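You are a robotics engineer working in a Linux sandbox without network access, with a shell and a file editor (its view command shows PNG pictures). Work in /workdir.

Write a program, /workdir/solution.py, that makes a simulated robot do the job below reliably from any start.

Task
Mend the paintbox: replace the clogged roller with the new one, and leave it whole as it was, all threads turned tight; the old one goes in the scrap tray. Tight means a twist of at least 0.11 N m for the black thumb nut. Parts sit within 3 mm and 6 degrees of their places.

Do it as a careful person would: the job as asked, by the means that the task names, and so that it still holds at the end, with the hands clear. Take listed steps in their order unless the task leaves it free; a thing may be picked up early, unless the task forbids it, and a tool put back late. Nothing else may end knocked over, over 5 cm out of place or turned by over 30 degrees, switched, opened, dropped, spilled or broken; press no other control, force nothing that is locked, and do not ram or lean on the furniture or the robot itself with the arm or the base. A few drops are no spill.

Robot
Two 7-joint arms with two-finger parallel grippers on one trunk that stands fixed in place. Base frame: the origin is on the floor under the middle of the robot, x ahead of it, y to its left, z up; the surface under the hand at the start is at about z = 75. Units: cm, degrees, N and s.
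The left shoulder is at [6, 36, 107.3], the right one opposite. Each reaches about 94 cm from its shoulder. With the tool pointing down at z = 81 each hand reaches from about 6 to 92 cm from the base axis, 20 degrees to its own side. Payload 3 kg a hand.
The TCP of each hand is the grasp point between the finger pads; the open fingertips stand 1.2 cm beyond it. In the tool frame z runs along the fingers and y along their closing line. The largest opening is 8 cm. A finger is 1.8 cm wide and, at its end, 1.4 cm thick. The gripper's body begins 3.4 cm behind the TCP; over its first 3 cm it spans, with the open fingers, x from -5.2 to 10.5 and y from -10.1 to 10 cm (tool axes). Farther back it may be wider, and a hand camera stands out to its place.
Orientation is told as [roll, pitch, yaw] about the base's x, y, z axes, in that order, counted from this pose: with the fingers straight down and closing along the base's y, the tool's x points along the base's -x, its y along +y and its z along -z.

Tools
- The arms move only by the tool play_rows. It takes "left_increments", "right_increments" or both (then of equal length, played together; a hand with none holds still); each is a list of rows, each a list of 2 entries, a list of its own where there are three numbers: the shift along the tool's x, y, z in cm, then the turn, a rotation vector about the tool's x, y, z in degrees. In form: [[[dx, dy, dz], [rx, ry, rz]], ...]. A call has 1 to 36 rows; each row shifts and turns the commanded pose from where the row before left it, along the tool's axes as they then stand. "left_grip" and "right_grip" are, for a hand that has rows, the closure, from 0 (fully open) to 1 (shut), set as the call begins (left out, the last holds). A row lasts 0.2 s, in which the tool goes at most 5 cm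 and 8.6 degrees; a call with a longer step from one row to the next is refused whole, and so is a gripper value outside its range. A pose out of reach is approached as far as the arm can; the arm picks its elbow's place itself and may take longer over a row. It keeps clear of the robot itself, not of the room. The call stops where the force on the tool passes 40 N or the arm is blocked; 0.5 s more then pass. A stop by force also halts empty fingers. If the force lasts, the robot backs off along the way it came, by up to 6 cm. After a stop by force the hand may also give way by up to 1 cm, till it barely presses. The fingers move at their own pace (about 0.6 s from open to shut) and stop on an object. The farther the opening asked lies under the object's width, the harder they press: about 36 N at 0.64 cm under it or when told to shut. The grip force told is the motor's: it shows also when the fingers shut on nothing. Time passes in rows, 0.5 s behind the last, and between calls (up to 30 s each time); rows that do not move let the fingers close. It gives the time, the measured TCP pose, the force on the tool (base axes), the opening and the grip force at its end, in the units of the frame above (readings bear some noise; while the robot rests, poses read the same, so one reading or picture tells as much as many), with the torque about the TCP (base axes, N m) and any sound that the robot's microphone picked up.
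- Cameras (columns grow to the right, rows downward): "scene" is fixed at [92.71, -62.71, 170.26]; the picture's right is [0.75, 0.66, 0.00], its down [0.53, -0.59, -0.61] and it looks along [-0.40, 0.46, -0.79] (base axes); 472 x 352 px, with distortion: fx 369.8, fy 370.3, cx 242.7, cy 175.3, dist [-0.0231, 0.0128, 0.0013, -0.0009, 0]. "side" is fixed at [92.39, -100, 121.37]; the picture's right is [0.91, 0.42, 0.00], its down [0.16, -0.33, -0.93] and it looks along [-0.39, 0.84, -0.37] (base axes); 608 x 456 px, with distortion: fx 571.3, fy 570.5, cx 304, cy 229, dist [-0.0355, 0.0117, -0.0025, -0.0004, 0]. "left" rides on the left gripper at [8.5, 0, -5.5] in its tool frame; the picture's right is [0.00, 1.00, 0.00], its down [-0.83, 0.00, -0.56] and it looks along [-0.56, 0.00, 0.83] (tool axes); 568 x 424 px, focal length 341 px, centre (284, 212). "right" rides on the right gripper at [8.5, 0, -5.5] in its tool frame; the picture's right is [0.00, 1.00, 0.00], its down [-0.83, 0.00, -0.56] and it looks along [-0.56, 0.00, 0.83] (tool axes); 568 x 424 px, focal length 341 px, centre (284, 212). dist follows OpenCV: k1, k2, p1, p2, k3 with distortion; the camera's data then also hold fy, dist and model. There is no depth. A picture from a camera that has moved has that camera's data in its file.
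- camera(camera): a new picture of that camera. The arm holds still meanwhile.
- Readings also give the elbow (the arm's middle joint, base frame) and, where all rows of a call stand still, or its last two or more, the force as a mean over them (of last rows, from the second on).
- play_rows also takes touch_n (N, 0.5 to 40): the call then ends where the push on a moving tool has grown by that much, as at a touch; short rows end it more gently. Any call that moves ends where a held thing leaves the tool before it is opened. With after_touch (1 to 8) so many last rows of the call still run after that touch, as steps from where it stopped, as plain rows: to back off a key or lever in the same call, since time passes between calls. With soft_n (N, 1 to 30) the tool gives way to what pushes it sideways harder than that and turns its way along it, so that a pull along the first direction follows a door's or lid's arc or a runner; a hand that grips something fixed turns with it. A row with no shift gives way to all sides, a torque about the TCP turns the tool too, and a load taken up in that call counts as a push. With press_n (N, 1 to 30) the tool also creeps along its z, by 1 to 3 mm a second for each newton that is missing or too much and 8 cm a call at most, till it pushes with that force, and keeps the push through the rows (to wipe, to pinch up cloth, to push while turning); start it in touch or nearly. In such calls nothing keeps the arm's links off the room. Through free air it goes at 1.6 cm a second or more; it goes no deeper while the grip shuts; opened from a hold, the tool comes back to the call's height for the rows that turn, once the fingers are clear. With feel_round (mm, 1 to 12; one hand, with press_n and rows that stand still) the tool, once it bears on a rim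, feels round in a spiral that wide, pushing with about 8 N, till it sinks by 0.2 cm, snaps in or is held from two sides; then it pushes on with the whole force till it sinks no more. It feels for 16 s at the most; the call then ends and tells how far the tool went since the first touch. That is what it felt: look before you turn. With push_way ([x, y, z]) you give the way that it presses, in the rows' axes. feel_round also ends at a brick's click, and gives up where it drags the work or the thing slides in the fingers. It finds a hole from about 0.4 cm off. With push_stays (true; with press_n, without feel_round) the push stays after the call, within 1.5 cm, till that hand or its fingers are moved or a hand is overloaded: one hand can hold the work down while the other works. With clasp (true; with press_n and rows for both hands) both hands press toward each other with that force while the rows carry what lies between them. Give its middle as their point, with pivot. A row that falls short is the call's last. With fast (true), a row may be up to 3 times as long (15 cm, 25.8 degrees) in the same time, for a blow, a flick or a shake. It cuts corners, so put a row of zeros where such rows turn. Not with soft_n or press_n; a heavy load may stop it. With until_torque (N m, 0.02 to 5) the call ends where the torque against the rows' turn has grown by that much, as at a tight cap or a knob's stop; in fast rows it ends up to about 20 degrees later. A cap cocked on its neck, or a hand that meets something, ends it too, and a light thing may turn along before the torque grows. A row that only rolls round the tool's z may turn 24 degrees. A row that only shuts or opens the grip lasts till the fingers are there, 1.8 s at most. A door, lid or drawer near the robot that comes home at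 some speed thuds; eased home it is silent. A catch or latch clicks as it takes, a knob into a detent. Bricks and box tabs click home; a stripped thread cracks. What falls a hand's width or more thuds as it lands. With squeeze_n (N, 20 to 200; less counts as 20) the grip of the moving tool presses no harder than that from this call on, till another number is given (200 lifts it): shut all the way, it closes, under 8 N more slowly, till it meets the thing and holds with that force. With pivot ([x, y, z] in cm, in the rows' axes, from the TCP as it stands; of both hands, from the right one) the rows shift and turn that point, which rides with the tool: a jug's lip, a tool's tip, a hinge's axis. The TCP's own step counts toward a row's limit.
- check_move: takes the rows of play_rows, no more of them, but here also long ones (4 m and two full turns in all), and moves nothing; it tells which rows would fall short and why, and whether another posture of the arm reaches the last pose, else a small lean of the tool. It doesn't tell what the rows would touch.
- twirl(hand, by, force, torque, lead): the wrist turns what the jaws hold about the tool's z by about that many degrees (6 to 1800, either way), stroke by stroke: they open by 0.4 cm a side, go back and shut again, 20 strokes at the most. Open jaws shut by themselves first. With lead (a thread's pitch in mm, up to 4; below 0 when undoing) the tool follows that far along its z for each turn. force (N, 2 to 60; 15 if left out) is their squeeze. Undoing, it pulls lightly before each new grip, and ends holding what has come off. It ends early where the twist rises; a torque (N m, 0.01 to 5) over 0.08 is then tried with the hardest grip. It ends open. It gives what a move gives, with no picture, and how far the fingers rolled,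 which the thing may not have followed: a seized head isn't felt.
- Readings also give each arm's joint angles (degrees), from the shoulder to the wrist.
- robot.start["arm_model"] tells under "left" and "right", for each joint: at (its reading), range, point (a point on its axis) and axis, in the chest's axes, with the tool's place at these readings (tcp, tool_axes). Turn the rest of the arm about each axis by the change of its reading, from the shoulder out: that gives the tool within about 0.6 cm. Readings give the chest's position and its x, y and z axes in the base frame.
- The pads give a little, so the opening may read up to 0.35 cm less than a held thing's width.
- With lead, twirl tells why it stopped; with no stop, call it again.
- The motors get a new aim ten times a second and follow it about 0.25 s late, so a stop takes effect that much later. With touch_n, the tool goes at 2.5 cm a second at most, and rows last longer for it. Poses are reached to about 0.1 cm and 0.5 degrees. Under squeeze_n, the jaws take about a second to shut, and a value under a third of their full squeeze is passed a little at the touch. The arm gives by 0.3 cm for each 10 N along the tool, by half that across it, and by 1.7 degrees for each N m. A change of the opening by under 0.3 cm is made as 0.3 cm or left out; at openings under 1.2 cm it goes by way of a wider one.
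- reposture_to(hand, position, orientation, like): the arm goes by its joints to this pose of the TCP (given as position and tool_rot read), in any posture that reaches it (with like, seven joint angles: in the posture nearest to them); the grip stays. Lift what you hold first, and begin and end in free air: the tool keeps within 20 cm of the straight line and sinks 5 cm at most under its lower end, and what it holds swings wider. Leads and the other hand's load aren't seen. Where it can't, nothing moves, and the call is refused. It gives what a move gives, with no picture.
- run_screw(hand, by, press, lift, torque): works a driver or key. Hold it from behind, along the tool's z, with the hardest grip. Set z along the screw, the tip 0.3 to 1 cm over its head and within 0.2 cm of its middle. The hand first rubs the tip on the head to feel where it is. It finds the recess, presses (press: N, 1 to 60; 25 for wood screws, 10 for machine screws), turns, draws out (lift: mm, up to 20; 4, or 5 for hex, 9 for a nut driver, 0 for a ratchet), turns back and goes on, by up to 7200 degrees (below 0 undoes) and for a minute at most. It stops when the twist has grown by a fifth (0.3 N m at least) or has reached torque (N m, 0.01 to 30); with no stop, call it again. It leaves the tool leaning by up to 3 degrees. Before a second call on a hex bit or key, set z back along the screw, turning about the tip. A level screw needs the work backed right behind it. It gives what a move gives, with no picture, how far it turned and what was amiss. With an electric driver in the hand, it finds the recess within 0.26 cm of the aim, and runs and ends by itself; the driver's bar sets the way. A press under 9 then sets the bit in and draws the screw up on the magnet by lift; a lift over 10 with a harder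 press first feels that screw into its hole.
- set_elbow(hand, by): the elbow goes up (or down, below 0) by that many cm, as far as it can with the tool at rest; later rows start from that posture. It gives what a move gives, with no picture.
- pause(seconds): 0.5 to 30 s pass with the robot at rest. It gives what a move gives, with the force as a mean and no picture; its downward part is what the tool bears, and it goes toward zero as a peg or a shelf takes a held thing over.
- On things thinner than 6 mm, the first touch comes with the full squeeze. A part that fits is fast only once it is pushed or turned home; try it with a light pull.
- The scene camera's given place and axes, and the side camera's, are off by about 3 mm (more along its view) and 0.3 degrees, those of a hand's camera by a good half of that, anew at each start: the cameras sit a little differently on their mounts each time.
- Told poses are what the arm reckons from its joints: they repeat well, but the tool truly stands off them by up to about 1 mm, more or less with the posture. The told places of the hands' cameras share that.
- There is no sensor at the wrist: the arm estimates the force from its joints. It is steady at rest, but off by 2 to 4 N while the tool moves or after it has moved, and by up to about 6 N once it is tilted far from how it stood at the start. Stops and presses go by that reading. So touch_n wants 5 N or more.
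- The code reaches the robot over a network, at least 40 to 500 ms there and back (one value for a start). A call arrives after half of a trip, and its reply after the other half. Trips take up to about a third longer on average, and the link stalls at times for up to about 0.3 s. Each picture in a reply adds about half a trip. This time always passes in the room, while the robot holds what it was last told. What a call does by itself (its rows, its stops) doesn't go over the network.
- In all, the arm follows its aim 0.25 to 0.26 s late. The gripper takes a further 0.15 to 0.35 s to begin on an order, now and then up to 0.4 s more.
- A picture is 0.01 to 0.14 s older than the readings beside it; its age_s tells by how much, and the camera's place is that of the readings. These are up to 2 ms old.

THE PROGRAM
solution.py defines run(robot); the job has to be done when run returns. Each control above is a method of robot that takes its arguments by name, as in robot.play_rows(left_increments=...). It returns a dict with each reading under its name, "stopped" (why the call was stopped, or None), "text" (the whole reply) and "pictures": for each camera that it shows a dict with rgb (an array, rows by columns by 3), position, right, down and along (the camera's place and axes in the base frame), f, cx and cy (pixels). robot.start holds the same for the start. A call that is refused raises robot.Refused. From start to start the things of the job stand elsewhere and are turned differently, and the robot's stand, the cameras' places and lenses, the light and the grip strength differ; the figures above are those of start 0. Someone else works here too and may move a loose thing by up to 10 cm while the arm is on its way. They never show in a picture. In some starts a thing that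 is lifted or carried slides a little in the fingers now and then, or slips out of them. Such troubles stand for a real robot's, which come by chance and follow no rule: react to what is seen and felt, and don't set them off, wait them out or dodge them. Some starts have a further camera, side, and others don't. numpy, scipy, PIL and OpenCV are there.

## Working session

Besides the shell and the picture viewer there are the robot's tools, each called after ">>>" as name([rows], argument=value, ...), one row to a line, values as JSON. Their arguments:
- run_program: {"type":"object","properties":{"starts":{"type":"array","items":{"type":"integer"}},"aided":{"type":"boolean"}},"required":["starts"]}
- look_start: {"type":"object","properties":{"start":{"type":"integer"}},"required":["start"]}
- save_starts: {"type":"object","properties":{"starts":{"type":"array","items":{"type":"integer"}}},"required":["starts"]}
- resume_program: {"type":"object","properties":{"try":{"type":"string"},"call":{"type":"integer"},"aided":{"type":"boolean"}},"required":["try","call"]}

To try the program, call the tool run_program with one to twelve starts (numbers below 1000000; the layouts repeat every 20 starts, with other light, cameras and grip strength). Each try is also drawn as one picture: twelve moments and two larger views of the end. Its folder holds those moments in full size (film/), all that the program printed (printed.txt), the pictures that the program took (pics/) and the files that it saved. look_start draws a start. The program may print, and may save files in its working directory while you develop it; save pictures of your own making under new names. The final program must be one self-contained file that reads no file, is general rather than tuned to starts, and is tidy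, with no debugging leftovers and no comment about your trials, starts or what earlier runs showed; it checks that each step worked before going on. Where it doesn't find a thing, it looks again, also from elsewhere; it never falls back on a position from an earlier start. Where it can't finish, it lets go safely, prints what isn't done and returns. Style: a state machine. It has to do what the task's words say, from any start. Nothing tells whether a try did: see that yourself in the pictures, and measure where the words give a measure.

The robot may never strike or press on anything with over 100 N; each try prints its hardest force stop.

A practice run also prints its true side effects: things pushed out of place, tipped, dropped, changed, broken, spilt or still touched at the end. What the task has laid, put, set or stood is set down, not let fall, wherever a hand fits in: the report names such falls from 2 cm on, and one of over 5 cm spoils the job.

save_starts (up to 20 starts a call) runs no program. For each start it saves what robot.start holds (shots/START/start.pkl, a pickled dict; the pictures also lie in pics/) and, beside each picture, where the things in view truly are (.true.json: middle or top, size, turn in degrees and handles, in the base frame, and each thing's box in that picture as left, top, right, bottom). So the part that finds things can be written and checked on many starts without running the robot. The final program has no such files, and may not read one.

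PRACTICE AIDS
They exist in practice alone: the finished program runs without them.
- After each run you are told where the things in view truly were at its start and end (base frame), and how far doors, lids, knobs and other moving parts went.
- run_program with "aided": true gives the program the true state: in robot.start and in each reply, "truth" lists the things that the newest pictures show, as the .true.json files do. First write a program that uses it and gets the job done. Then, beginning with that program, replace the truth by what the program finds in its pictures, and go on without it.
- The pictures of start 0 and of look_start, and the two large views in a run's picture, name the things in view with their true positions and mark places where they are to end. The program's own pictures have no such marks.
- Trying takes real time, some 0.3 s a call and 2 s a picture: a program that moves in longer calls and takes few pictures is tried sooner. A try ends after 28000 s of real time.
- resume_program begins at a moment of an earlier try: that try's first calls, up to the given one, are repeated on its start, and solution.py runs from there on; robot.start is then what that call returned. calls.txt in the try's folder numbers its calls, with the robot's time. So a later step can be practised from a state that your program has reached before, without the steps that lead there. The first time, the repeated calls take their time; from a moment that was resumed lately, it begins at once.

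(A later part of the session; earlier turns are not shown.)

```bash
cd /workdir && ls && wc -l src/* && cat src/g_job.py
```

```text
build.py
dev
pics
runs
shots
solution.py
src
start0
tmp
   89 src/a_geometry.py
  222 src/b_shapes.py
  265 src/c_vision.py
  170 src/d_chain.py
  151 src/e_arm.py
  148 src/f_things.py
  673 src/g_job.py
   92 src/z_debug.py
 1810 total


# ---------------------------------------------------------------- the job

VANTAGES = [(50, 21), (42, 4), (46, 34), (58, 8)]
WORK_MIDDLE, WORK_REACH = (48, -5, TABLE), (28, 70)
SEARCH_Z, SEARCH_SHIFTS = 97.0, [0 * X, -14 * X, 16 * Y, -16 * Y, 14 * X]
SURE, SEEN, FOUND, GLIMPSED = 0.74, 0.55, 0.5, 0.4
BOX_PLAY = np.array([0, 0, 0.3, 0.3, 0.3, 0])
STROKES = (270, 180, 90)
TIGHT_TWIST, HARD_SQUEEZE = 0.11, 38
MOST_TROUBLES = 30

Stance = collections.namedtuple("Stance", "room way local stroke")
Plan = collections.namedtuple("Plan", "room arm joints grip stance")


class Job:
    """The state machine.  Each state is a method that returns the next one."""

    def __init__(self, robot):
        self.robot = robot
        self.arms = [Arm(robot, "left"), Arm(robot, "right")]
        self.table, self.hand = Thing("table", Shape()), Thing("hand", Shape())
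        self.table.frame = np.eye(4)
        self.box, self.tray = Thing("paintbox", BODY, 90, 90), Thing("scrap tray", TRAY, 0, 45)
        self.rest = Thing("roller rest", REST, 90, 90)
        self.leaflet, self.press = Thing("leaflet", LEAFLET, 0, 20), Thing("press", PRESS)
        self.cover = Cover("cover", COVER, pose(BODY_TOP * Z))
        self.old = Roller("clogged roller", OLD_ROLLER, pose(AXLE_Z * Z))
        self.new = Roller("new roller", NEW_ROLLER, pose(AXLE_Z * Z))
        self.nuts = [Nut(name, NUT, pose((side * STUD_X, 0, COVER_TOP + NUT_HALF)))
                     for name, side in (("first nut", -1), ("second nut", 1))]
        for part in (self.old, self.cover, *self.nuts):
            part.give_to(self.box, part.home)
        self.new.give_to(self.rest, pose(REST_AXLE_Z * Z))
        self.part = self.target = self.grip = self.stance = self.mat = self.trouble = self.lost = None
        self.heights, self.twists, self.turned = [], [], 0.0
        self.tried, self.failed_puts, self.grip_is_known = [], 0, True

    def run(self):
        state, troubles = self.survey, 0
        while state:
            try:
                log_state(self, state)  # DEBUG
                state = state()
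            except (Trouble, self.robot.Refused) as trouble:
                print(f"Trouble in state {state.__name__}: {trouble}")
                self.trouble, troubles = trouble, troubles + 1
                state = None if state == self.give_up else (
                    self.recover if troubles <= MOST_TROUBLES else self.give_up)
        undone = dict.fromkeys(f"the {part.name}" for part, _ in self.tasks())
        print("Not finished. Still to be done: " + ", ".join(undone) if undone else "The paintbox is mended.")

    # ------------------------------------------------------------ what is known

    def tasks(self):
        """The (part, where it goes) pairs that are due, in their order."""
        closing = (self.cover, *self.nuts)
        strays = [(part, self.table) for part in (self.new, *closing) if part.astray]
        scrap = [] if self.scrapped() else [(self.old, self.tray)]
        if self.new.holder is self.box:
            return strays + scrap + [(part, self.box) for part in closing if part.holder is not self.box
                                     or part in self.nuts and not part.tight]
        return (strays + [(part, self.table) for part in closing[::-1] if part.holder is self.box]
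                + scrap + [(self.new, self.box)])

    def scrapped(self):
        return self.old.holder is self.table and np.abs(
            place(inverse(self.tray.frame), self.old.frame[:3, 3])).max() < 5.5

    def low_things(self, *left_out):
        """The (shape, pose) pairs of the known things on the table."""
        holders = [thing for thing in (self.box, self.tray, self.rest) if thing.frame is not None]
        parts = [part for holder in (*holders, self.table) for part in holder.parts]
        return ([(thing.bare, thing.frame) for thing in holders if thing not in left_out]
                + [(part.shape, part.frame) for part in parts if part not in left_out])

    def planner(self, arm):
        tall = [(thing.bare, thing.frame) for thing in (self.leaflet, self.press)
                if thing.frame is not None]
        return Planner(arm.chain, tall, self.low_things(self.part))

    # ------------------------------------------------------------ moving and looking

    def travel(self, goal, **options):
        """Takes the hand to the goal; under the carrying height it goes down by feel."""
        way = self.planner(self.arm).route(self.arm.way, goal)
        if way.room < LEAST_ROOM / 2:
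            raise Trouble("the arm has no free way")
        low = goal[2, 3] <= CARRY_Z - 0.3
        self.arm.move(*(way.corners[:-1] if low else way.corners), **options)
        if low and self.arm.lower(goal, 0.5, 9) > 0.3:
            raise Trouble("the hand met something on its way down")

    def look(self):
        """A new view; it also tells how a held part sits in the fingers."""
        view = self.arm.look()
        self.hand.frame = view.tool
        for part in self.hand.parts:
            self.check_grip()
            ranges = (0, 0, 0.5, 0, 0, 0) if part in self.nuts else (0.5, 0, 0.5, 0, 10, 0)
            fit = match(view, part.shape, part.frame, ranges, view.tool[:3, :3],
                        play=np.array([0, 0.02, 0, 0.3, 0, 0.3]))
            log_fit(self, part, fit, "in hand")  # DEBUG
            self.grip_is_known = fit.support > (GLIMPSED if part in self.nuts else SEEN)
            if self.grip_is_known:
                part.frame = fit.frame
            view.load = [(part.shape, part.frame)]
        return view

    def look_down_on(self, point, z, yaw):
        """A view of a point from this height, or None if the hand can't get there."""
        arm, planner = self.arm, self.planner(self.arm)
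        tools = [downward((*point[:2], z), yaw + turn) @ pose((z - CARRY_Z) / 3 * X) for turn in (0, 180)]
        tools.sort(key=lambda tool: abs(arm.chain.off_middle(tool)))
        way = roomiest(planner.route(arm.way, tool) for tool in tools)
        if way.room < LEAST_ROOM:
            return None
        arm.move(*way.corners)
        return self.look()

    @property
    def gripping(self):
        return abs(self.arm.opening - self.part.WIDTH) < 0.25

    def check_grip(self):
        if not self.gripping:
            raise Lost(self.part)

    def sight(self, thing, view, reach=1.2):
        """Finds the box or a lying part again, near to where it was.  A fit that isn't sure has
        to hold against a wider search."""
        if thing is self.box:
            guess, yaw, play, others = thing.levelled, 6, BOX_PLAY, self.low_things(thing, *thing.parts)
        else:
            guess, yaw, play, others = thing.frame, thing.PLAY, 0.0, self.low_things(thing)
        fit = match(view, thing.shape, guess, (reach, reach, 0, 0, 0, yaw), others=others, play=play)
        log_fit(self, thing, fit, "sight")  # DEBUG
        if fit.support < SURE:
            wide = match(view, thing.shape, guess, (5, 5, 0, 0, 0, 2 * yaw), others=others, play=play)
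            log_fit(self, thing, wide, "wide")  # DEBUG
            fit = wide if wide.support > SURE and wide.merit > fit.merit else fit
        if fit.support < SEEN or fit.colour < 0.03 or apart(fit.frame, guess) > 2 * reach:
            raise Lost(thing)
        thing.frame = fit.frame

    def gauge_box(self, views):
        """The box's pose from the edges of its body and nuts; the cover and the roller have play."""
        nuts = [nut for nut in self.nuts if nut.holder is self.box]
        shape, others = self.box.shape_with(nuts), self.low_things(self.box, *nuts)
        frame = refine(views, shape, self.box.frame, BOX_PLAY + (0.3, 0.3, 0, 0, 0, 2),
                       others=others, reaches=(3, 2, 2))
        log_gauge(self, views, shape, others, frame)  # DEBUG
        if min(Fit(view, shape, frame, others).support for view in views) < FOUND:
            raise Lost(self.box)
        self.box.frame = frame

    def line_up(self, thing, tool_pose):
        """Brings the hand just over its work, by a look from above and one from close by.
        The box is first seen with the hand turned across it."""
        arm, planner = self.arm, self.planner(self.arm)
        self.tried.append(tool_pose())
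        hover = shifted(tool_pose(), self.part.HOVER * Z)
        above = at_height(hover, max(CARRY_Z, hover[2, 3] + 1.5))
        if thing is self.box:
            asides = sorted((rolled(above, angle) for angle in (90, -90)),
                            key=lambda tool: abs(arm.chain.off_middle(tool)))
            asides += [above @ pose(7 * side * Y) for side in (1, -1)] + [above]
            best = roomiest(planner.route(planner.route(arm.way, aside), hover)._replace(tool=aside)
                            for aside in asides)
            above = above if best is NO_WAY else best.tool
        self.travel(above)
        first = self.look()
        self.sight(thing, first)
        self.travel(shifted(tool_pose(), self.part.HOVER * Z))
        second = self.look()
        self.sight(thing, second, 0.5)
        if thing is self.box:
            self.gauge_box([first, second])

    # ------------------------------------------------------------ planning

    def promise(self, tool):
        """The most room that a tool pose can count for: little where it has failed more than once,
        or where the fingers have to go close by something to get round a part that is astray."""
        tries = sum(apart(tool, other) < 1 and np.linalg.norm(rotation_vector(inverse(other) @ tool)) < 12
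                    for other in self.tried)
        rooms = [LEAST_ROOM + 9 / 4 ** tries]
        if self.part.astray:
            finger = FINGER_POINTS + self.part.OPENING / 2 * Y
            points = place(tool, np.vstack([finger, finger * (1, -1, 1)]))
            rooms += [1.3 + 4 * shape.distance(place(inverse(frame), points)).min()
                      for shape, frame in self.low_things(self.part)]
        return min(rooms)

    def best_stance(self, planner, way, holder, choices, grip):
        """The roomiest way for the hand to work on the part at one of its local poses in a holder;
        the choices come in groups, the better ones first."""
        strokes = (0,)
        if self.part in self.nuts and (holder is self.box or not self.part.astray):
            strokes = STROKES if holder is self.box else (90,)
        way, into_tool = Way(99.0, way.joints, way.tool, []), inverse(grip)

        def stances():
            for group, stroke in itertools.product(choices, strokes):
                tools = [(holder.frame @ local @ into_tool, local) for local in group]
                for tool, local in sorted(tools, key=lambda item: abs(planner.chain.off_middle(item[0]))):
                    visit = planner.visit(way, tool, stroke)
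                    yield Stance(min(visit.room, self.promise(tool)), visit, local, stroke)
        return roomiest(stances())

    def pick_stance(self, planner, way, grip):
        part = self.part
        choices = [part.alike()]
        if part in (self.old, self.new) and part.holder is not self.box:
            choices.append([part.local @ pose(turn=lean * Y) for lean in (-18, 18)])
        return self.best_stance(planner, way, part.holder, choices, grip)

    def put_stance(self, planner, way, grip):
        part = self.part
        if self.target is self.table:
            choices = self.mat.frames_for(part, grip, self.box.frame[:3, 3], planner.chain.shoulder)
        elif self.target is self.tray:
            choices = [[pose(TRAY_FLOOR * Z) @ spin @ part.lying(grip) for spin in spins(45)]]
        elif part in self.nuts:
            choices = [[part.home @ spin for spin in spins(30)]]
        else:
            choices = [[part.home @ spin] for spin in spins(360 if part is self.cover else 180)]
        return self.best_stance(planner, way, self.target, choices, grip)

    def plans(self):
        """Ways to take the part and bring it to its target, those of the arm at work first."""
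        grips = self.part.grips()[:1 if self.part in self.nuts and self.part.holder is self.box else None]
        for arm in sorted(self.arms, key=lambda arm: arm is not self.arm):
            planner = self.planner(arm)
            for joints, grip in itertools.product(arm.postures, grips):
                pick = put = self.pick_stance(planner, Way(99.0, joints, arm.overview, []), grip)
                if pick.room >= LEAST_ROOM and not self.part.holder is self.target is self.box:
                    put = self.put_stance(planner, pick.way, grip)
                yield Plan(min(pick.room, put.room), arm, joints, grip, pick)

    # ------------------------------------------------------------ states: finding things

    def survey(self):
        """Both hands look over the table from high up, from further places while a thing is missing."""
        for arm in self.arms:
            arm.move(at_height(arm.aim, HIGH_Z), arm.parked)
        merits = {self.box: FOUND, self.rest: 0.35, self.tray: 0.67, self.leaflet: FOUND, self.press: FOUND}
        for x, y in VANTAGES:
            missing = [thing for thing in merits if thing.frame is None]
            for arm in self.arms if missing else ():
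                arm.move(downward((x, y * arm.side, HIGH_Z), 0, 20))
                view = arm.look()
                arm.move(arm.parked)
                for thing in missing:
                    resting = upright(WORK_MIDDLE, thing.yaw)
                    for fit in find(view, thing.shape, resting, WORK_REACH, thing.yaw_range)[:1]:
                        log_fit(self, thing, fit, "survey")  # DEBUG
                        if fit.merit > merits[thing]:
                            merits[thing], thing.frame = fit.merit, fit.frame
        for thing in (self.box, self.rest, self.tray):
            if thing.frame is None:
                print(f"The {thing.name} wasn't found.")
                return None
        return self.choose

    def choose(self):
        """Takes the next task, with a new look over the table."""
        self.travel(self.arm.overview)
        self.mat = BareMat(self.look(), self.low_things())
        if not self.tasks():
            return self.finish
        self.part, self.target = self.tasks()[0]
        self.failed_puts = 0
        return self.plan

    def plan(self):
        """Picks the arm, its posture and its grip for the task."""
        plan = roomiest(self.plans())
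        if plan.room < LEAST_ROOM:
            raise Trouble(f"neither arm has room to move the {self.part.name}")
        log_plan(self, plan)  # DEBUG
        if plan.arm is not self.arm:
            self.travel(self.arm.parked)
< truncated lines 307-394 >
...   return self.screw if down else self.unscrew

    def nut_height(self):
        """How far the nut between the fingers stands above its seat, by a new look at it and the box."""
        nut, view = self.part, self.look()
        shape = self.box.shape_with([part for part in self.box.parts if part is not nut])
        fit = match(view, shape, self.box.frame, (0.4, 0.4, 0, 0, 0, 2), others=[(NUT, nut.frame)])
        log_text(f"box moved {_r((fit.frame - self.box.frame)[:3, 3])} {yaw_of(fit.frame) - yaw_of(self.box.frame):.1f} s{fit.support:.2f} tool-stud {_r((view.tool - fit.frame @ nut.local)[:3, 3])}")  # DEBUG
        if fit.support < GLIMPSED:
            raise Lost(self.box)
        self.box.frame = fit.frame
        fit = match(view, NUT, nut.frame, (0, 0.2, 0.3, 0, 0, 0), view.tool[:3, :3], self.low_things(nut))
        log_fit(self, nut, fit, "height")  # DEBUG
        if fit.support < GLIMPSED:
            raise Lost(nut)
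        nut.local = at_height(nut.local, (inverse(self.box.frame) @ fit.frame)[2, 3])
        return nut.local[2, 3] - nut.home[2, 3]

    def stroke(self, angle, squeeze, sink):
        """Follows the nut to where it was last seen, grips it and turns it."""
        arm = self.arm
        off = (self.part.frame @ inverse(Nut.GRIP) - arm.aim)[:3, 3]
        if np.linalg.norm(off[:2]) < 0.2:
            off[:2] = 0
        if np.linalg.norm(off) > 0.08:
            arm.move(shifted(arm.aim, off))
        arm.shut(squeeze)
        self.check_grip()
        arm.roll(angle, sink)
        self.turned += abs(angle)

    def unscrew(self):
        """One stroke that turns the nut up its stud, until it rises no more."""
        nut, arm = self.part, self.arm
        height, nut.tight = self.nut_height(), False
        self.heights.append((self.turned, height))
        earlier = [height for turned, height in self.heights if turned <= self.turned - 450]
        log_text(f"turned {self.turned:.0f} height {height:.3f}")  # DEBUG
        if earlier and height - earlier[-1] < 0.05:
            if height < nut.THREAD - 0.15:
                raise Trouble(f"the {nut.name} doesn't turn")
            self.stroke(-45, nut.SQUEEZE, 0)
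            return self.lift
        angle, squeeze = (self.stance.stroke, nut.SQUEEZE) if self.turned else (25, HARD_SQUEEZE)
        self.stroke(-angle, squeeze, -np.clip(nut.THREAD - height, 0, angle / 360 * nut.PITCH))
        arm.open(nut.OPENING)
        arm.roll(angle)
        return self.unscrew

    def screw(self):
        """One light stroke that runs the nut down its stud, until the fingers slip on the seated nut."""
        nut, arm = self.part, self.arm
        height = self.nut_height()
        self.heights.append((self.turned, height))
        log_text(f"turned {self.turned:.0f} height {height:.3f}")  # DEBUG
        to_go = min(nut.THREAD, self.heights[0][1] + 0.1) - self.turned / 360 * nut.PITCH
        if height < nut.SEATED and to_go < -0.02:
            return self.tighten
        earlier = [height for turned, height in self.heights if turned <= self.turned - 700]
        if earlier and height > max(nut.SEATED, earlier[-1] - 0.05):
            nut.astray = True
            raise Trouble(f"the {nut.name} doesn't go down its stud")
        angle = self.stance.stroke
        self.stroke(angle, nut.SQUEEZE, np.clip(height, 0, angle / 360 * nut.PITCH))
        arm.open(nut.OPENING)
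        arm.roll(-angle)
        return self.screw

    def tighten(self):
        """One hard stroke, and the twist that the nut then holds against the fingers."""
        nut, arm = self.part, self.arm
        start = arm.aim
        self.stroke(46, HARD_SQUEEZE, 0)
        loaded = arm.twist()
        arm.open(nut.OPENING)
        self.twists.append(loaded - arm.twist())
        arm.roll(wrap(yaw_of(arm.aim) - yaw_of(start)))
        height = self.nut_height()
        log_text(f"height {height:.3f} twist {self.twists[-1]:.2f} loaded {loaded:.2f}")  # DEBUG
        nut.tight = height < nut.SEATED and len(self.twists) > 1 and np.mean(self.twists[-3:]) >= TIGHT_TWIST
        if not nut.tight and len(self.twists) >= 8:
            raise Trouble(f"the {nut.name} doesn't get tight")
        return self.release if nut.tight else self.tighten

    # ------------------------------------------------------------ states: putting a part

    def carry(self):
        """Brings the held part over its target, or to the table for a new grip if that keeps failing."""
        part, arm = self.part, self.arm
        if self.failed_puts > 1:
            self.target = self.table
        if self.target is self.tray and not self.look_for(self.tray):
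            raise Lost(self.tray)
        self.stance = self.put_stance(self.planner(arm), arm.way, part.local)
        if self.stance.room < LEAST_ROOM / 2:
            raise Trouble(f"the hand has no room to put the {part.name} down")
        if self.target is not self.box:
            self.mat.occupy(part.shape, self.target.frame @ self.stance.local)
            self.travel(shifted(self.put_pose(), part.HOVER * Z))
            self.look()
            return self.set_down
        self.line_up(self.box, self.put_pose)
        if not self.grip_is_known:
            raise Trouble(f"the {part.name} has slid in the fingers")
        return self.set_on_stud if part in self.nuts else self.set_down

    def put_pose(self):
        return self.target.frame @ self.stance.local @ inverse(self.part.local)

    def touch_down(self, goal, start):
        """Lowers the part from this high over the goal till it bears; tells how far above the goal."""
        self.arm.move(shifted(goal, start * Z))
        log_pose(self, goal, "over")  # DEBUG
        above = self.arm.lower(goal, 0.12, 6, beyond=0.5)
        log_pose(self, goal, "down")  # DEBUG
        self.check_grip()
        if above < -0.35 and self.target is self.box:
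            raise Lost(self.box)
        return above

    def set_down(self):
        part = self.part
        above = self.touch_down(self.put_pose(), part.HOVER - 0.3)
        if above > (0.3 if self.grip_is_known and not part.astray else 0.9):
            raise Trouble(f"the {part.name} met something {above:.1f} cm too high")
        if self.target is self.box:
            part.give_to(self.box, self.stance.local)
        else:
            frame, level = self.target.frame @ self.stance.local, TRAY_FLOOR * (self.target is self.tray)
            part.give_to(self.table, upright((*frame[:2, 3], TABLE + level), yaw_of(frame)) @ part.LYING[0][0])
        part.astray = False
        return self.release

    def set_on_stud(self):
        """Sets the nut on the thread's start; where it bears on the stud's end, the hand feels round."""
        nut, arm = self.part, self.arm
        goal = shifted(self.put_pose(), nut.THREAD * Z)
        if 0.2 < self.touch_down(goal, 0.9) < 0.75:
            arm.feel_for_hole()
            log_pose(self, goal, "felt")  # DEBUG
            self.check_grip()
        if arm.tool[2, 3] - goal[2, 3] > 0.25:
            raise Trouble(f"the {nut.name} didn't go onto its stud")
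        nut.give_to(self.box, shifted(self.stance.local, nut.THREAD * Z))
        nut.tight = False
        self.box.frame = shifted(self.box.frame, (arm.tool - goal)[:3, 3] * (0.5, 0.5, 0))
        arm.open(nut.OPENING)
        return self.begin_turning

    def release(self):
        """Lets go, rises, and checks that the part lies where it should."""
        part, arm = self.part, self.arm
        arm.open(part.OPENING)
        arm.move(shifted(arm.aim, (part.HOVER + 0.7) * Z), step=0.7)
        view = self.look()
        if self.target is self.box:
            self.sight(self.box, view, 0.5)
            self.gauge_box([view])
            self.check_seat(part, view)
        else:
            self.sight(part, view)
        if self.target is self.tray and not self.look_for(self.tray):
            raise Lost(self.tray)
        self.tried = []
        return self.choose

    def check_seat(self, part, view):
        seat = self.box.frame @ part.home
        fit = match(view, part.shape, seat, (0.3, 0.3, 0.3, 0, 0, 0), others=self.low_things(part),
                    play=np.array([0, 0, 0, 2, 2, part.PLAY]))
        log_fit(self, part, fit, "seated")  # DEBUG
        if fit.support < SEEN or not part.sits(fit.frame, seat):
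            raise Lost(part)
        if part is self.cover:
            local = inverse(self.box.frame) @ fit.frame
            part.local = upright((*local[:2, 3], BODY_TOP), yaw_of(local))

    # ------------------------------------------------------------ states: trouble and the end

    def recover(self):
        """Gets the hand clear of the work; what has gone from its place is then looked for."""
        part, arm = self.part, self.arm
        if isinstance(self.trouble, Lost):
            self.lost = self.trouble.thing
        if part in self.hand.parts:
            arm.play([arm.aim] * 3)
            if not self.gripping:
                self.hand.frame, self.lost, part.astray = arm.tool, part, True
                part.give_to(self.table, part.frame)
        if part and not self.hand.parts:
            arm.open(part.OPENING)
        arm.move(at_height(arm.aim, max(arm.aim[2, 3], CARRY_Z + 1)), step=1)
        if self.lost:
            return self.search
        self.failed_puts += 1
        arm.postures = arm.postures[1:] + arm.postures[:1]
        return self.carry if self.hand.parts else self.choose

    def search(self):
        if not self.look_for(self.lost):
            print(f"The {self.lost.name} wasn't found.")
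            return self.give_up
        self.lost = None
        return self.carry if self.hand.parts else self.choose

    def look_for(self, thing):
        """Looks for a thing from above its last place, then from all round it; tells whether it was found."""
        locate, last = self.locate_part if isinstance(thing, Part) else self.locate, thing.frame[:3, 3]
        views = (self.look_down_on(last + shift, SEARCH_Z, yaw) for shift in SEARCH_SHIFTS for yaw in (0, 90))
        return any(view and locate(thing, view) for view in views)

    def locate(self, thing, view):
        """Finds a thing round about its last place; tells whether it is in the view."""
        fits = [match(view, thing.shape, thing.levelled, (1.2, 1.2, 0, 0, 0, 6)),
                *find(view, thing.shape, thing.levelled, (14, 14), thing.yaw_range)]
        fit = max(fits, key=lambda fit: fit.merit - 0.02 * max(apart(fit.frame, thing.frame) - 12, 0))
        log_fit(self, thing, fit, "locate")  # DEBUG
        if fit.merit > FOUND:
            thing.frame = fit.frame
        return fit.merit > FOUND

    def locate_part(self, part, view):
        """Takes a close look at each likely spot in the view; tells whether the part was at one."""
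        if part.holder in (self.box, self.rest):
            self.locate(part.holder, view)
        fits = [fit for fit in self.candidates(part, view, part.frame, 20) if fit.merit > 0.25]
        fits.sort(key=lambda fit: 0.01 * apart(fit.frame, part.frame) - fit.merit)
        for fit in fits[:5]: log_fit(self, part, fit, "far")  # DEBUG
        return any(self.inspect(part, spot, view) for spot in distinct([fit.frame for fit in fits], 3)[:2])

    def seats(self, part):
        return [(self.box, part.home)] + ([(self.rest, pose(REST_AXLE_Z * Z))] if part is self.new else [])

    def is_twin(self, part, frame):
        """Whether the pose is that of the other nut or the other roller."""
        return any(type(other) is type(part) and other is not part and apart(frame, other.frame) < 1.5
                   for other in (self.old, self.new, *self.nuts))

    def candidates(self, part, view, spot, reach):
        """The part's fits on its seats, on the table near a spot and, for a nut, on the cover."""
        others = self.low_things(part)
        tops = [(upright((*spot[:2, 3], TABLE), yaw_of(part.frame)), reach)]
        if part in self.nuts:
            tops.append((shifted(self.box.levelled, COVER_TOP * Z), 8))
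        fits = [fit for (top, reach), (lying, yaw_range) in itertools.product(tops, part.LYING)
                for fit in find(view, part.shape, top @ lying, (reach, reach), yaw_range, others)]
        for holder, local in self.seats(part):
            seat = holder.frame @ local
            fits.append(match(view, part.shape, seat, part.ASKEW, seat[:3, :3], others))
        return sorted((fit for fit in fits if not self.is_twin(part, fit.frame)), key=lambda fit: -fit.merit)

    def inspect(self, part, spot, far_view):
        """Looks closely at a spot from two sides; if the part is there, notes how it lies."""
        z = max(CARRY_Z + 1, spot[2, 3] + 7)
        views = [self.look_down_on(spot[:3, 3], z, yaw) for yaw in (0, 90)]
        views, others = [view for view in views if view] or [far_view], self.low_things(part)
        best, most = None, SEEN
        for start in (fit.frame for view in views for fit in self.candidates(part, view, spot, 0)[:3]):
            frame = refine(views, part.shape, start, part.ASKEW, start[:3, :3], others, (10, 6, 4, 3, 2, 2))
            fits = [Fit(view, part.shape, frame, others) for view in views]
            for fit in fits: log_fit(self, part, fit, "close")  # DEBUG
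            support = np.mean([fit.support for fit in fits if fit.shown] or [0])
            if support > most and max(fit.colour for fit in fits) > 0.15 and not self.is_twin(part, frame):
                best, most = frame, support
        if best is not None:
            self.settle(part, best)
        return best is not None

    def settle(self, part, frame):
        """Notes that a part has turned up at this pose: in a seat, or astray."""
        part.give_to(self.table, frame)
        part.astray = True
        for holder, seat in self.seats(part):
            local = inverse(holder.frame) @ frame
            seat = shifted(seat, np.clip(local[2, 3] - seat[2, 3], 0, part.THREAD) * Z)
            if part.sits(local, seat):
                part.give_to(holder, seat)
                part.astray = False
        log_text(f"settled {part.name} in {part.holder.name} {_r(frame[:3, 3])} axis {_r(frame[:3, :3] @ part.AXIS)} astray {part.astray}")  # DEBUG

    def finish(self):
        self.travel(self.arm.parked)

    def give_up(self):
        """Sets down what the hand holds, lets go and gets clear."""
        arm = self.arm
        if self.hand.parts:
            self.target = self.table
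            self.stance = self.put_stance(self.planner(arm), arm.way, self.part.local)
            if self.stance.room > 0:
                arm.move(*self.planner(arm).route(arm.way, at_height(self.put_pose(), CARRY_Z)).corners)
            arm.lower(at_height(arm.aim, TABLE + 1.3), 0.3, 8)
        if self.part:
            arm.open(self.part.OPENING)
        arm.move(at_height(arm.aim, max(arm.aim[2, 3], CARRY_Z + 4)), step=1)
        return None


def run(robot):
    Job(robot).run()
```

```bash
cd /workdir && cat src/f_things.py
```

```text
# ---------------------------------------------------------------- the things of the job

def held(depth, yaw, pitch=0.0):
    """A part's pose in the tool's frame, with the part's origin so far beyond the TCP."""
    return pose(depth * Z) @ inverse(downward((0, 0, 0), yaw, pitch))


def spins(step):
    return [pose(turn=angle * Z) for angle in range(0, 360, step)]


class Thing:
    """Something that stands on the table and may hold parts.  It has no frame until it is found."""

    def __init__(self, name, bare, yaw=0, yaw_range=0):
        self.name, self.bare, self.yaw, self.yaw_range = name, bare, yaw, yaw_range
        self.frame, self.parts = None, []

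    def shape_with(self, parts):
        shape = Shape(self.bare.key or next((part.shape.key for part in parts), "wood"))
        shape.add(self.bare, np.eye(4))
        for part in parts:
            shape.add(part.shape, part.local)
        return shape

    @property
    def shape(self):
        return self.shape_with(self.parts)

    @property
    def levelled(self):
        return upright((*self.frame[:2, 3], TABLE), yaw_of(self.frame))


class Part:
    """A part of the paintbox.  Its local pose is told in the frame of what holds it.  A part is
    astray where it has come to lie by mishap, until it is put down anew.

    WIDTH and OPENING are the fingers' when shut on it and when round it, HOVER is the height
    from which it is lowered, and REACH how far its ends lie out from a round part's.  LYING holds
    its poses on a level top, each with the yaws that differ; ASKEW is how far off it may rest on
    its seat, and PLAY how far it may be turned in it."""
    SQUEEZE, REACH, THREAD = 30, 0.0, 0.0

    def __init__(self, name, shape, home):
        self.name, self.shape, self.home = name, shape, home
        self.holder, self.local, self.astray = None, home, False

    @property
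    def frame(self):
        return self.holder.frame @ self.local

    @frame.setter
    def frame(self, frame):
        self.local = inverse(self.holder.frame) @ frame

    def give_to(self, holder, local):
        if self.holder:
            self.holder.parts.remove(self)
        holder.parts.append(self)
        self.holder, self.local = holder, local

    def sits(self, local, seat):
        off = inverse(seat) @ local
        return np.linalg.norm(off[:3, 3]) < 0.3 and abs(self.AXIS @ off[:3, :3] @ self.AXIS) > 0.99

    def alike(self):
        """The local poses that differ from the part's own only by its symmetry."""
        return [self.local]

    def lying(self, grip):
        """The pose in which the part is put on a level top from this grip."""
        return self.LYING[0][0]


class Nut(Part):
    WIDTH, OPENING, SQUEEZE, HOVER = 2.15, 2.75, 20, 2.0
    LYING = [(pose(NUT_HALF * Z), 0), (pose(NUT_RADIUS * Z, -90 * Y), 90)]
    AXIS, ASKEW, PLAY = Z, np.array([0.5, 0.5, 0.9, 20, 20, 0]), 0
    THREAD, PITCH, SEATED = 0.6, 0.1, 0.22
    GRIP, MOST_PITCH = held(0.75, 0), 38
    tight = True

    @property
    def on_side(self):
        return abs(self.frame[2, 2]) < 0.7

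    def grips(self):
        if self.on_side:
            return [held(0.6, 0, 75), held(0.6, 0, 90)]
        return [self.GRIP] + ([held(0.9, 0, 20), held(1.0, 0, 35)] if self.astray else [])

    def alike(self):
        return [self.local @ turn for turn in ([pose(), pose(turn=180 * X)] if self.on_side else spins(30))]

    def lying(self, grip):
        """A nut that was taken on its side is put down so steeply that it tips onto its face."""
        tilt = max(0.0, math.acos(np.clip(-grip[2, 2], -1, 1)) - math.radians(self.MOST_PITCH))
        return pose((NUT_RADIUS * math.sin(tilt) + NUT_HALF * math.cos(tilt)) * Z, -math.degrees(tilt) * Y)


class Cover(Part):
    WIDTH, OPENING, HOVER, REACH = 3.35, 4.6, 2.3, 4.0
    LYING = [(pose(), 90)]
    AXIS, ASKEW, PLAY = X, np.array([4, 3, 1.6, 12, 12, 25]), 6

    def grips(self):
        return [held(1.95, 0), held(1.95, 180)]


class Roller(Part):
    WIDTH, OPENING, HOVER = 3.15, 4.0, 3.0
    LYING = [(pose(DRUM_RADIUS * Z), 90), (pose(1.88 * Z, 37 * X), 180)]
    AXIS, ASKEW, PLAY = Y, np.array([2.5, 1.2, 0.9, 20, 0, 45]), 10

    def grips(self):
        return [held(0.4, yaw, pitch) for pitch in ((0, 20, 35) if self.astray else (0,)) for yaw in (-90, 90)]


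class BareMat:
    """Which points of the table are bare mat, as a view shows it."""
    CELL, CORNER, CELLS = 0.5, np.array([15.0, -45.0]), (120, 200)

    def __init__(self, view, things):
        mat = cv2.morphologyEx(view.colours["mat"], cv2.MORPH_CLOSE, np.ones((7, 7)))
        level = self.CORNER + self.CELL * np.dstack(np.indices(self.CELLS))
        self.points = np.dstack([level, np.full(self.CELLS, TABLE)])
        self.bare = sample(mat, view.project(self.points)) > 0.4
        for shape, frame in things:
            self.occupy(shape, frame)

    def occupy(self, shape, frame):
        self.bare &= shape.distance(place(inverse(frame), self.points + 0.4 * Z)) > 0.5

    def frames_for(self, part, grip, box, shoulder):
        """Spot by spot, the poses in which the part can be put on bare mat, handy to the box."""
        clearance = self.CELL * cv2.distanceTransform(
            np.pad(self.bare, 1).astype(np.uint8), cv2.DIST_L2, 5)[1:-1, 1:-1]
        spots = self.points[::5, ::5][clearance[::5, ::5] > 4.5]
        from_box, from_shoulder = (np.linalg.norm((spots - point)[:, :2], axis=1) for point in (box, shoulder))
        costs = np.abs(from_box - 17) + 0.3 * np.abs(from_shoulder - 45)
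        for spot in spots[np.argsort(costs)[:60]]:
            frames = [pose(spot) @ spin @ part.lying(grip) for spin in spins(45)]
            ends = [place(frame, [part.REACH * X, -part.REACH * X])[:, :2] for frame in frames]
            clear = sample(clearance, ((np.array(ends) - self.CORNER) / self.CELL)[..., ::-1])
            yield [frame for frame, gaps in zip(frames, clear) if gaps.min() > 4.3]
```

```bash
cd /workdir && sed -n 300,400p src/g_job.py
```

```text
        stance = roomiest(Stance(planner.visit(arm.way, middle, stroke).room, None, middle, stroke)
                          for stroke in STROKES for middle in middles)
        if stance.room < LEAST_ROOM:
            raise Trouble("the hand has no room over the paintbox")
        self.travel(stance.local)
        views, frames = [], []
        for share in (-1 / 2, 1 / 3, 1 / 3, 1 / 3):
            arm.roll(share * stance.stroke)
            views.append(self.look())
            self.sight(self.box, views[-1])
            frames.append(self.box.frame)
        arm.roll(-stance.stroke / 2)
        if max(apart(frame, frames[0]) for frame in frames) > 1.2:
            raise Lost(self.box)
        arm.mount, self.box.frame = calibrate(views, self.box.shape, frames, ())
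        arm.calibrated = True
        log_calibration(self, views)  # DEBUG
        return self.plan

    # ------------------------------------------------------------ states: taking a part

    def approach(self):
        """Brings the open fingers down round the part."""
        part, arm = self.part, self.arm

        def tool_pose():
            return part.frame @ inverse(self.grip)
        self.line_up(self.box if part.holder is self.box else part, tool_pose)
        arm.move(shifted(tool_pose(), (part.HOVER - 0.2) * Z))
        if abs(arm.lower(tool_pose(), 0.5, 8)) > 0.25:
            raise Trouble(f"the fingers met something beside the {part.name}")
        log_pose(self, tool_pose(), "at part")  # DEBUG
        return self.begin_turning if part in self.nuts and part.holder is self.box else self.grasp

    def grasp(self):
        """Shuts the fingers.  A nut is gripped twice, crosswise, which centres it on the hand."""
        part, arm = self.part, self.arm
        crosswise = part in self.nuts and not part.astray
        if crosswise:
            arm.roll(-45)
            arm.shut(part.SQUEEZE)
            self.check_grip()
            centred = self.look().tool
            arm.open(part.OPENING)
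            arm.roll(90)
        arm.shut(part.SQUEEZE)
        self.check_grip()
        if crosswise:
            self.grip = shifted(self.grip, X * (inverse(self.look().tool) @ centred)[0, 3])
        return self.lift

    def lift(self):
        part, arm = self.part, self.arm
        self.hand.frame = arm.tool
        part.give_to(self.hand, self.grip)
        arm.move(shifted(arm.aim, part.HOVER * Z), step=0.4)
        arm.move(at_height(arm.aim, max(arm.aim[2, 3], CARRY_Z)), step=2)
        self.look()
        return self.carry

    # ------------------------------------------------------------ states: turning a nut

    def begin_turning(self):
        """Rolls the open fingers back for the longest stroke that the arm has room for as it stands."""
        arm, planner = self.arm, self.planner(self.arm)
        strokes = [stroke for stroke in STROKES if stroke <= self.stance.stroke
                   and planner.visit(arm.way, arm.aim, stroke).room > LEAST_ROOM]
        if not strokes:
            raise Trouble(f"the hand has no room to turn the {self.part.name}")
        log_text(f"stroke {self.stance.stroke} -> {strokes[0]}")  # DEBUG
        self.stance = self.stance._replace(stroke=strokes[0])
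        self.heights, self.twists, self.turned = [], [], 0.0
        down = self.target is self.box
        arm.roll(self.stance.stroke / 2 * (-1 if down else 1))
        return self.screw if down else self.unscrew

    def nut_height(self):
        """How far the nut between the fingers stands above its seat, by a new look at it and the box."""
        nut, view = self.part, self.look()
        shape = self.box.shape_with([part for part in self.box.parts if part is not nut])
        fit = match(view, shape, self.box.frame, (0.4, 0.4, 0, 0, 0, 2), others=[(NUT, nut.frame)])
        log_text(f"box moved {_r((fit.frame - self.box.frame)[:3, 3])} {yaw_of(fit.frame) - yaw_of(self.box.frame):.1f} s{fit.support:.2f} tool-stud {_r((view.tool - fit.frame @ nut.local)[:3, 3])}")  # DEBUG
        if fit.support < GLIMPSED:
            raise Lost(self.box)
        self.box.frame = fit.frame
        fit = match(view, NUT, nut.frame, (0, 0.2, 0.3, 0, 0, 0), view.tool[:3, :3], self.low_things(nut))
        log_fit(self, nut, fit, "height")  # DEBUG
        if fit.support < GLIMPSED:
            raise Lost(nut)
        nut.local = at_height(nut.local, (inverse(self.box.frame) @ fit.frame)[2, 3])
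        return nut.local[2, 3] - nut.home[2, 3]

    def stroke(self, angle, squeeze, sink):
        """Follows the nut to where it was last seen, grips it and turns it."""
        arm = self.arm
        off = (self.part.frame @ inverse(Nut.GRIP) - arm.aim)[:3, 3]
        if np.linalg.norm(off[:2]) < 0.2:
            off[:2] = 0
        if np.linalg.norm(off) > 0.08:
            arm.move(shifted(arm.aim, off))
        arm.shut(squeeze)
```

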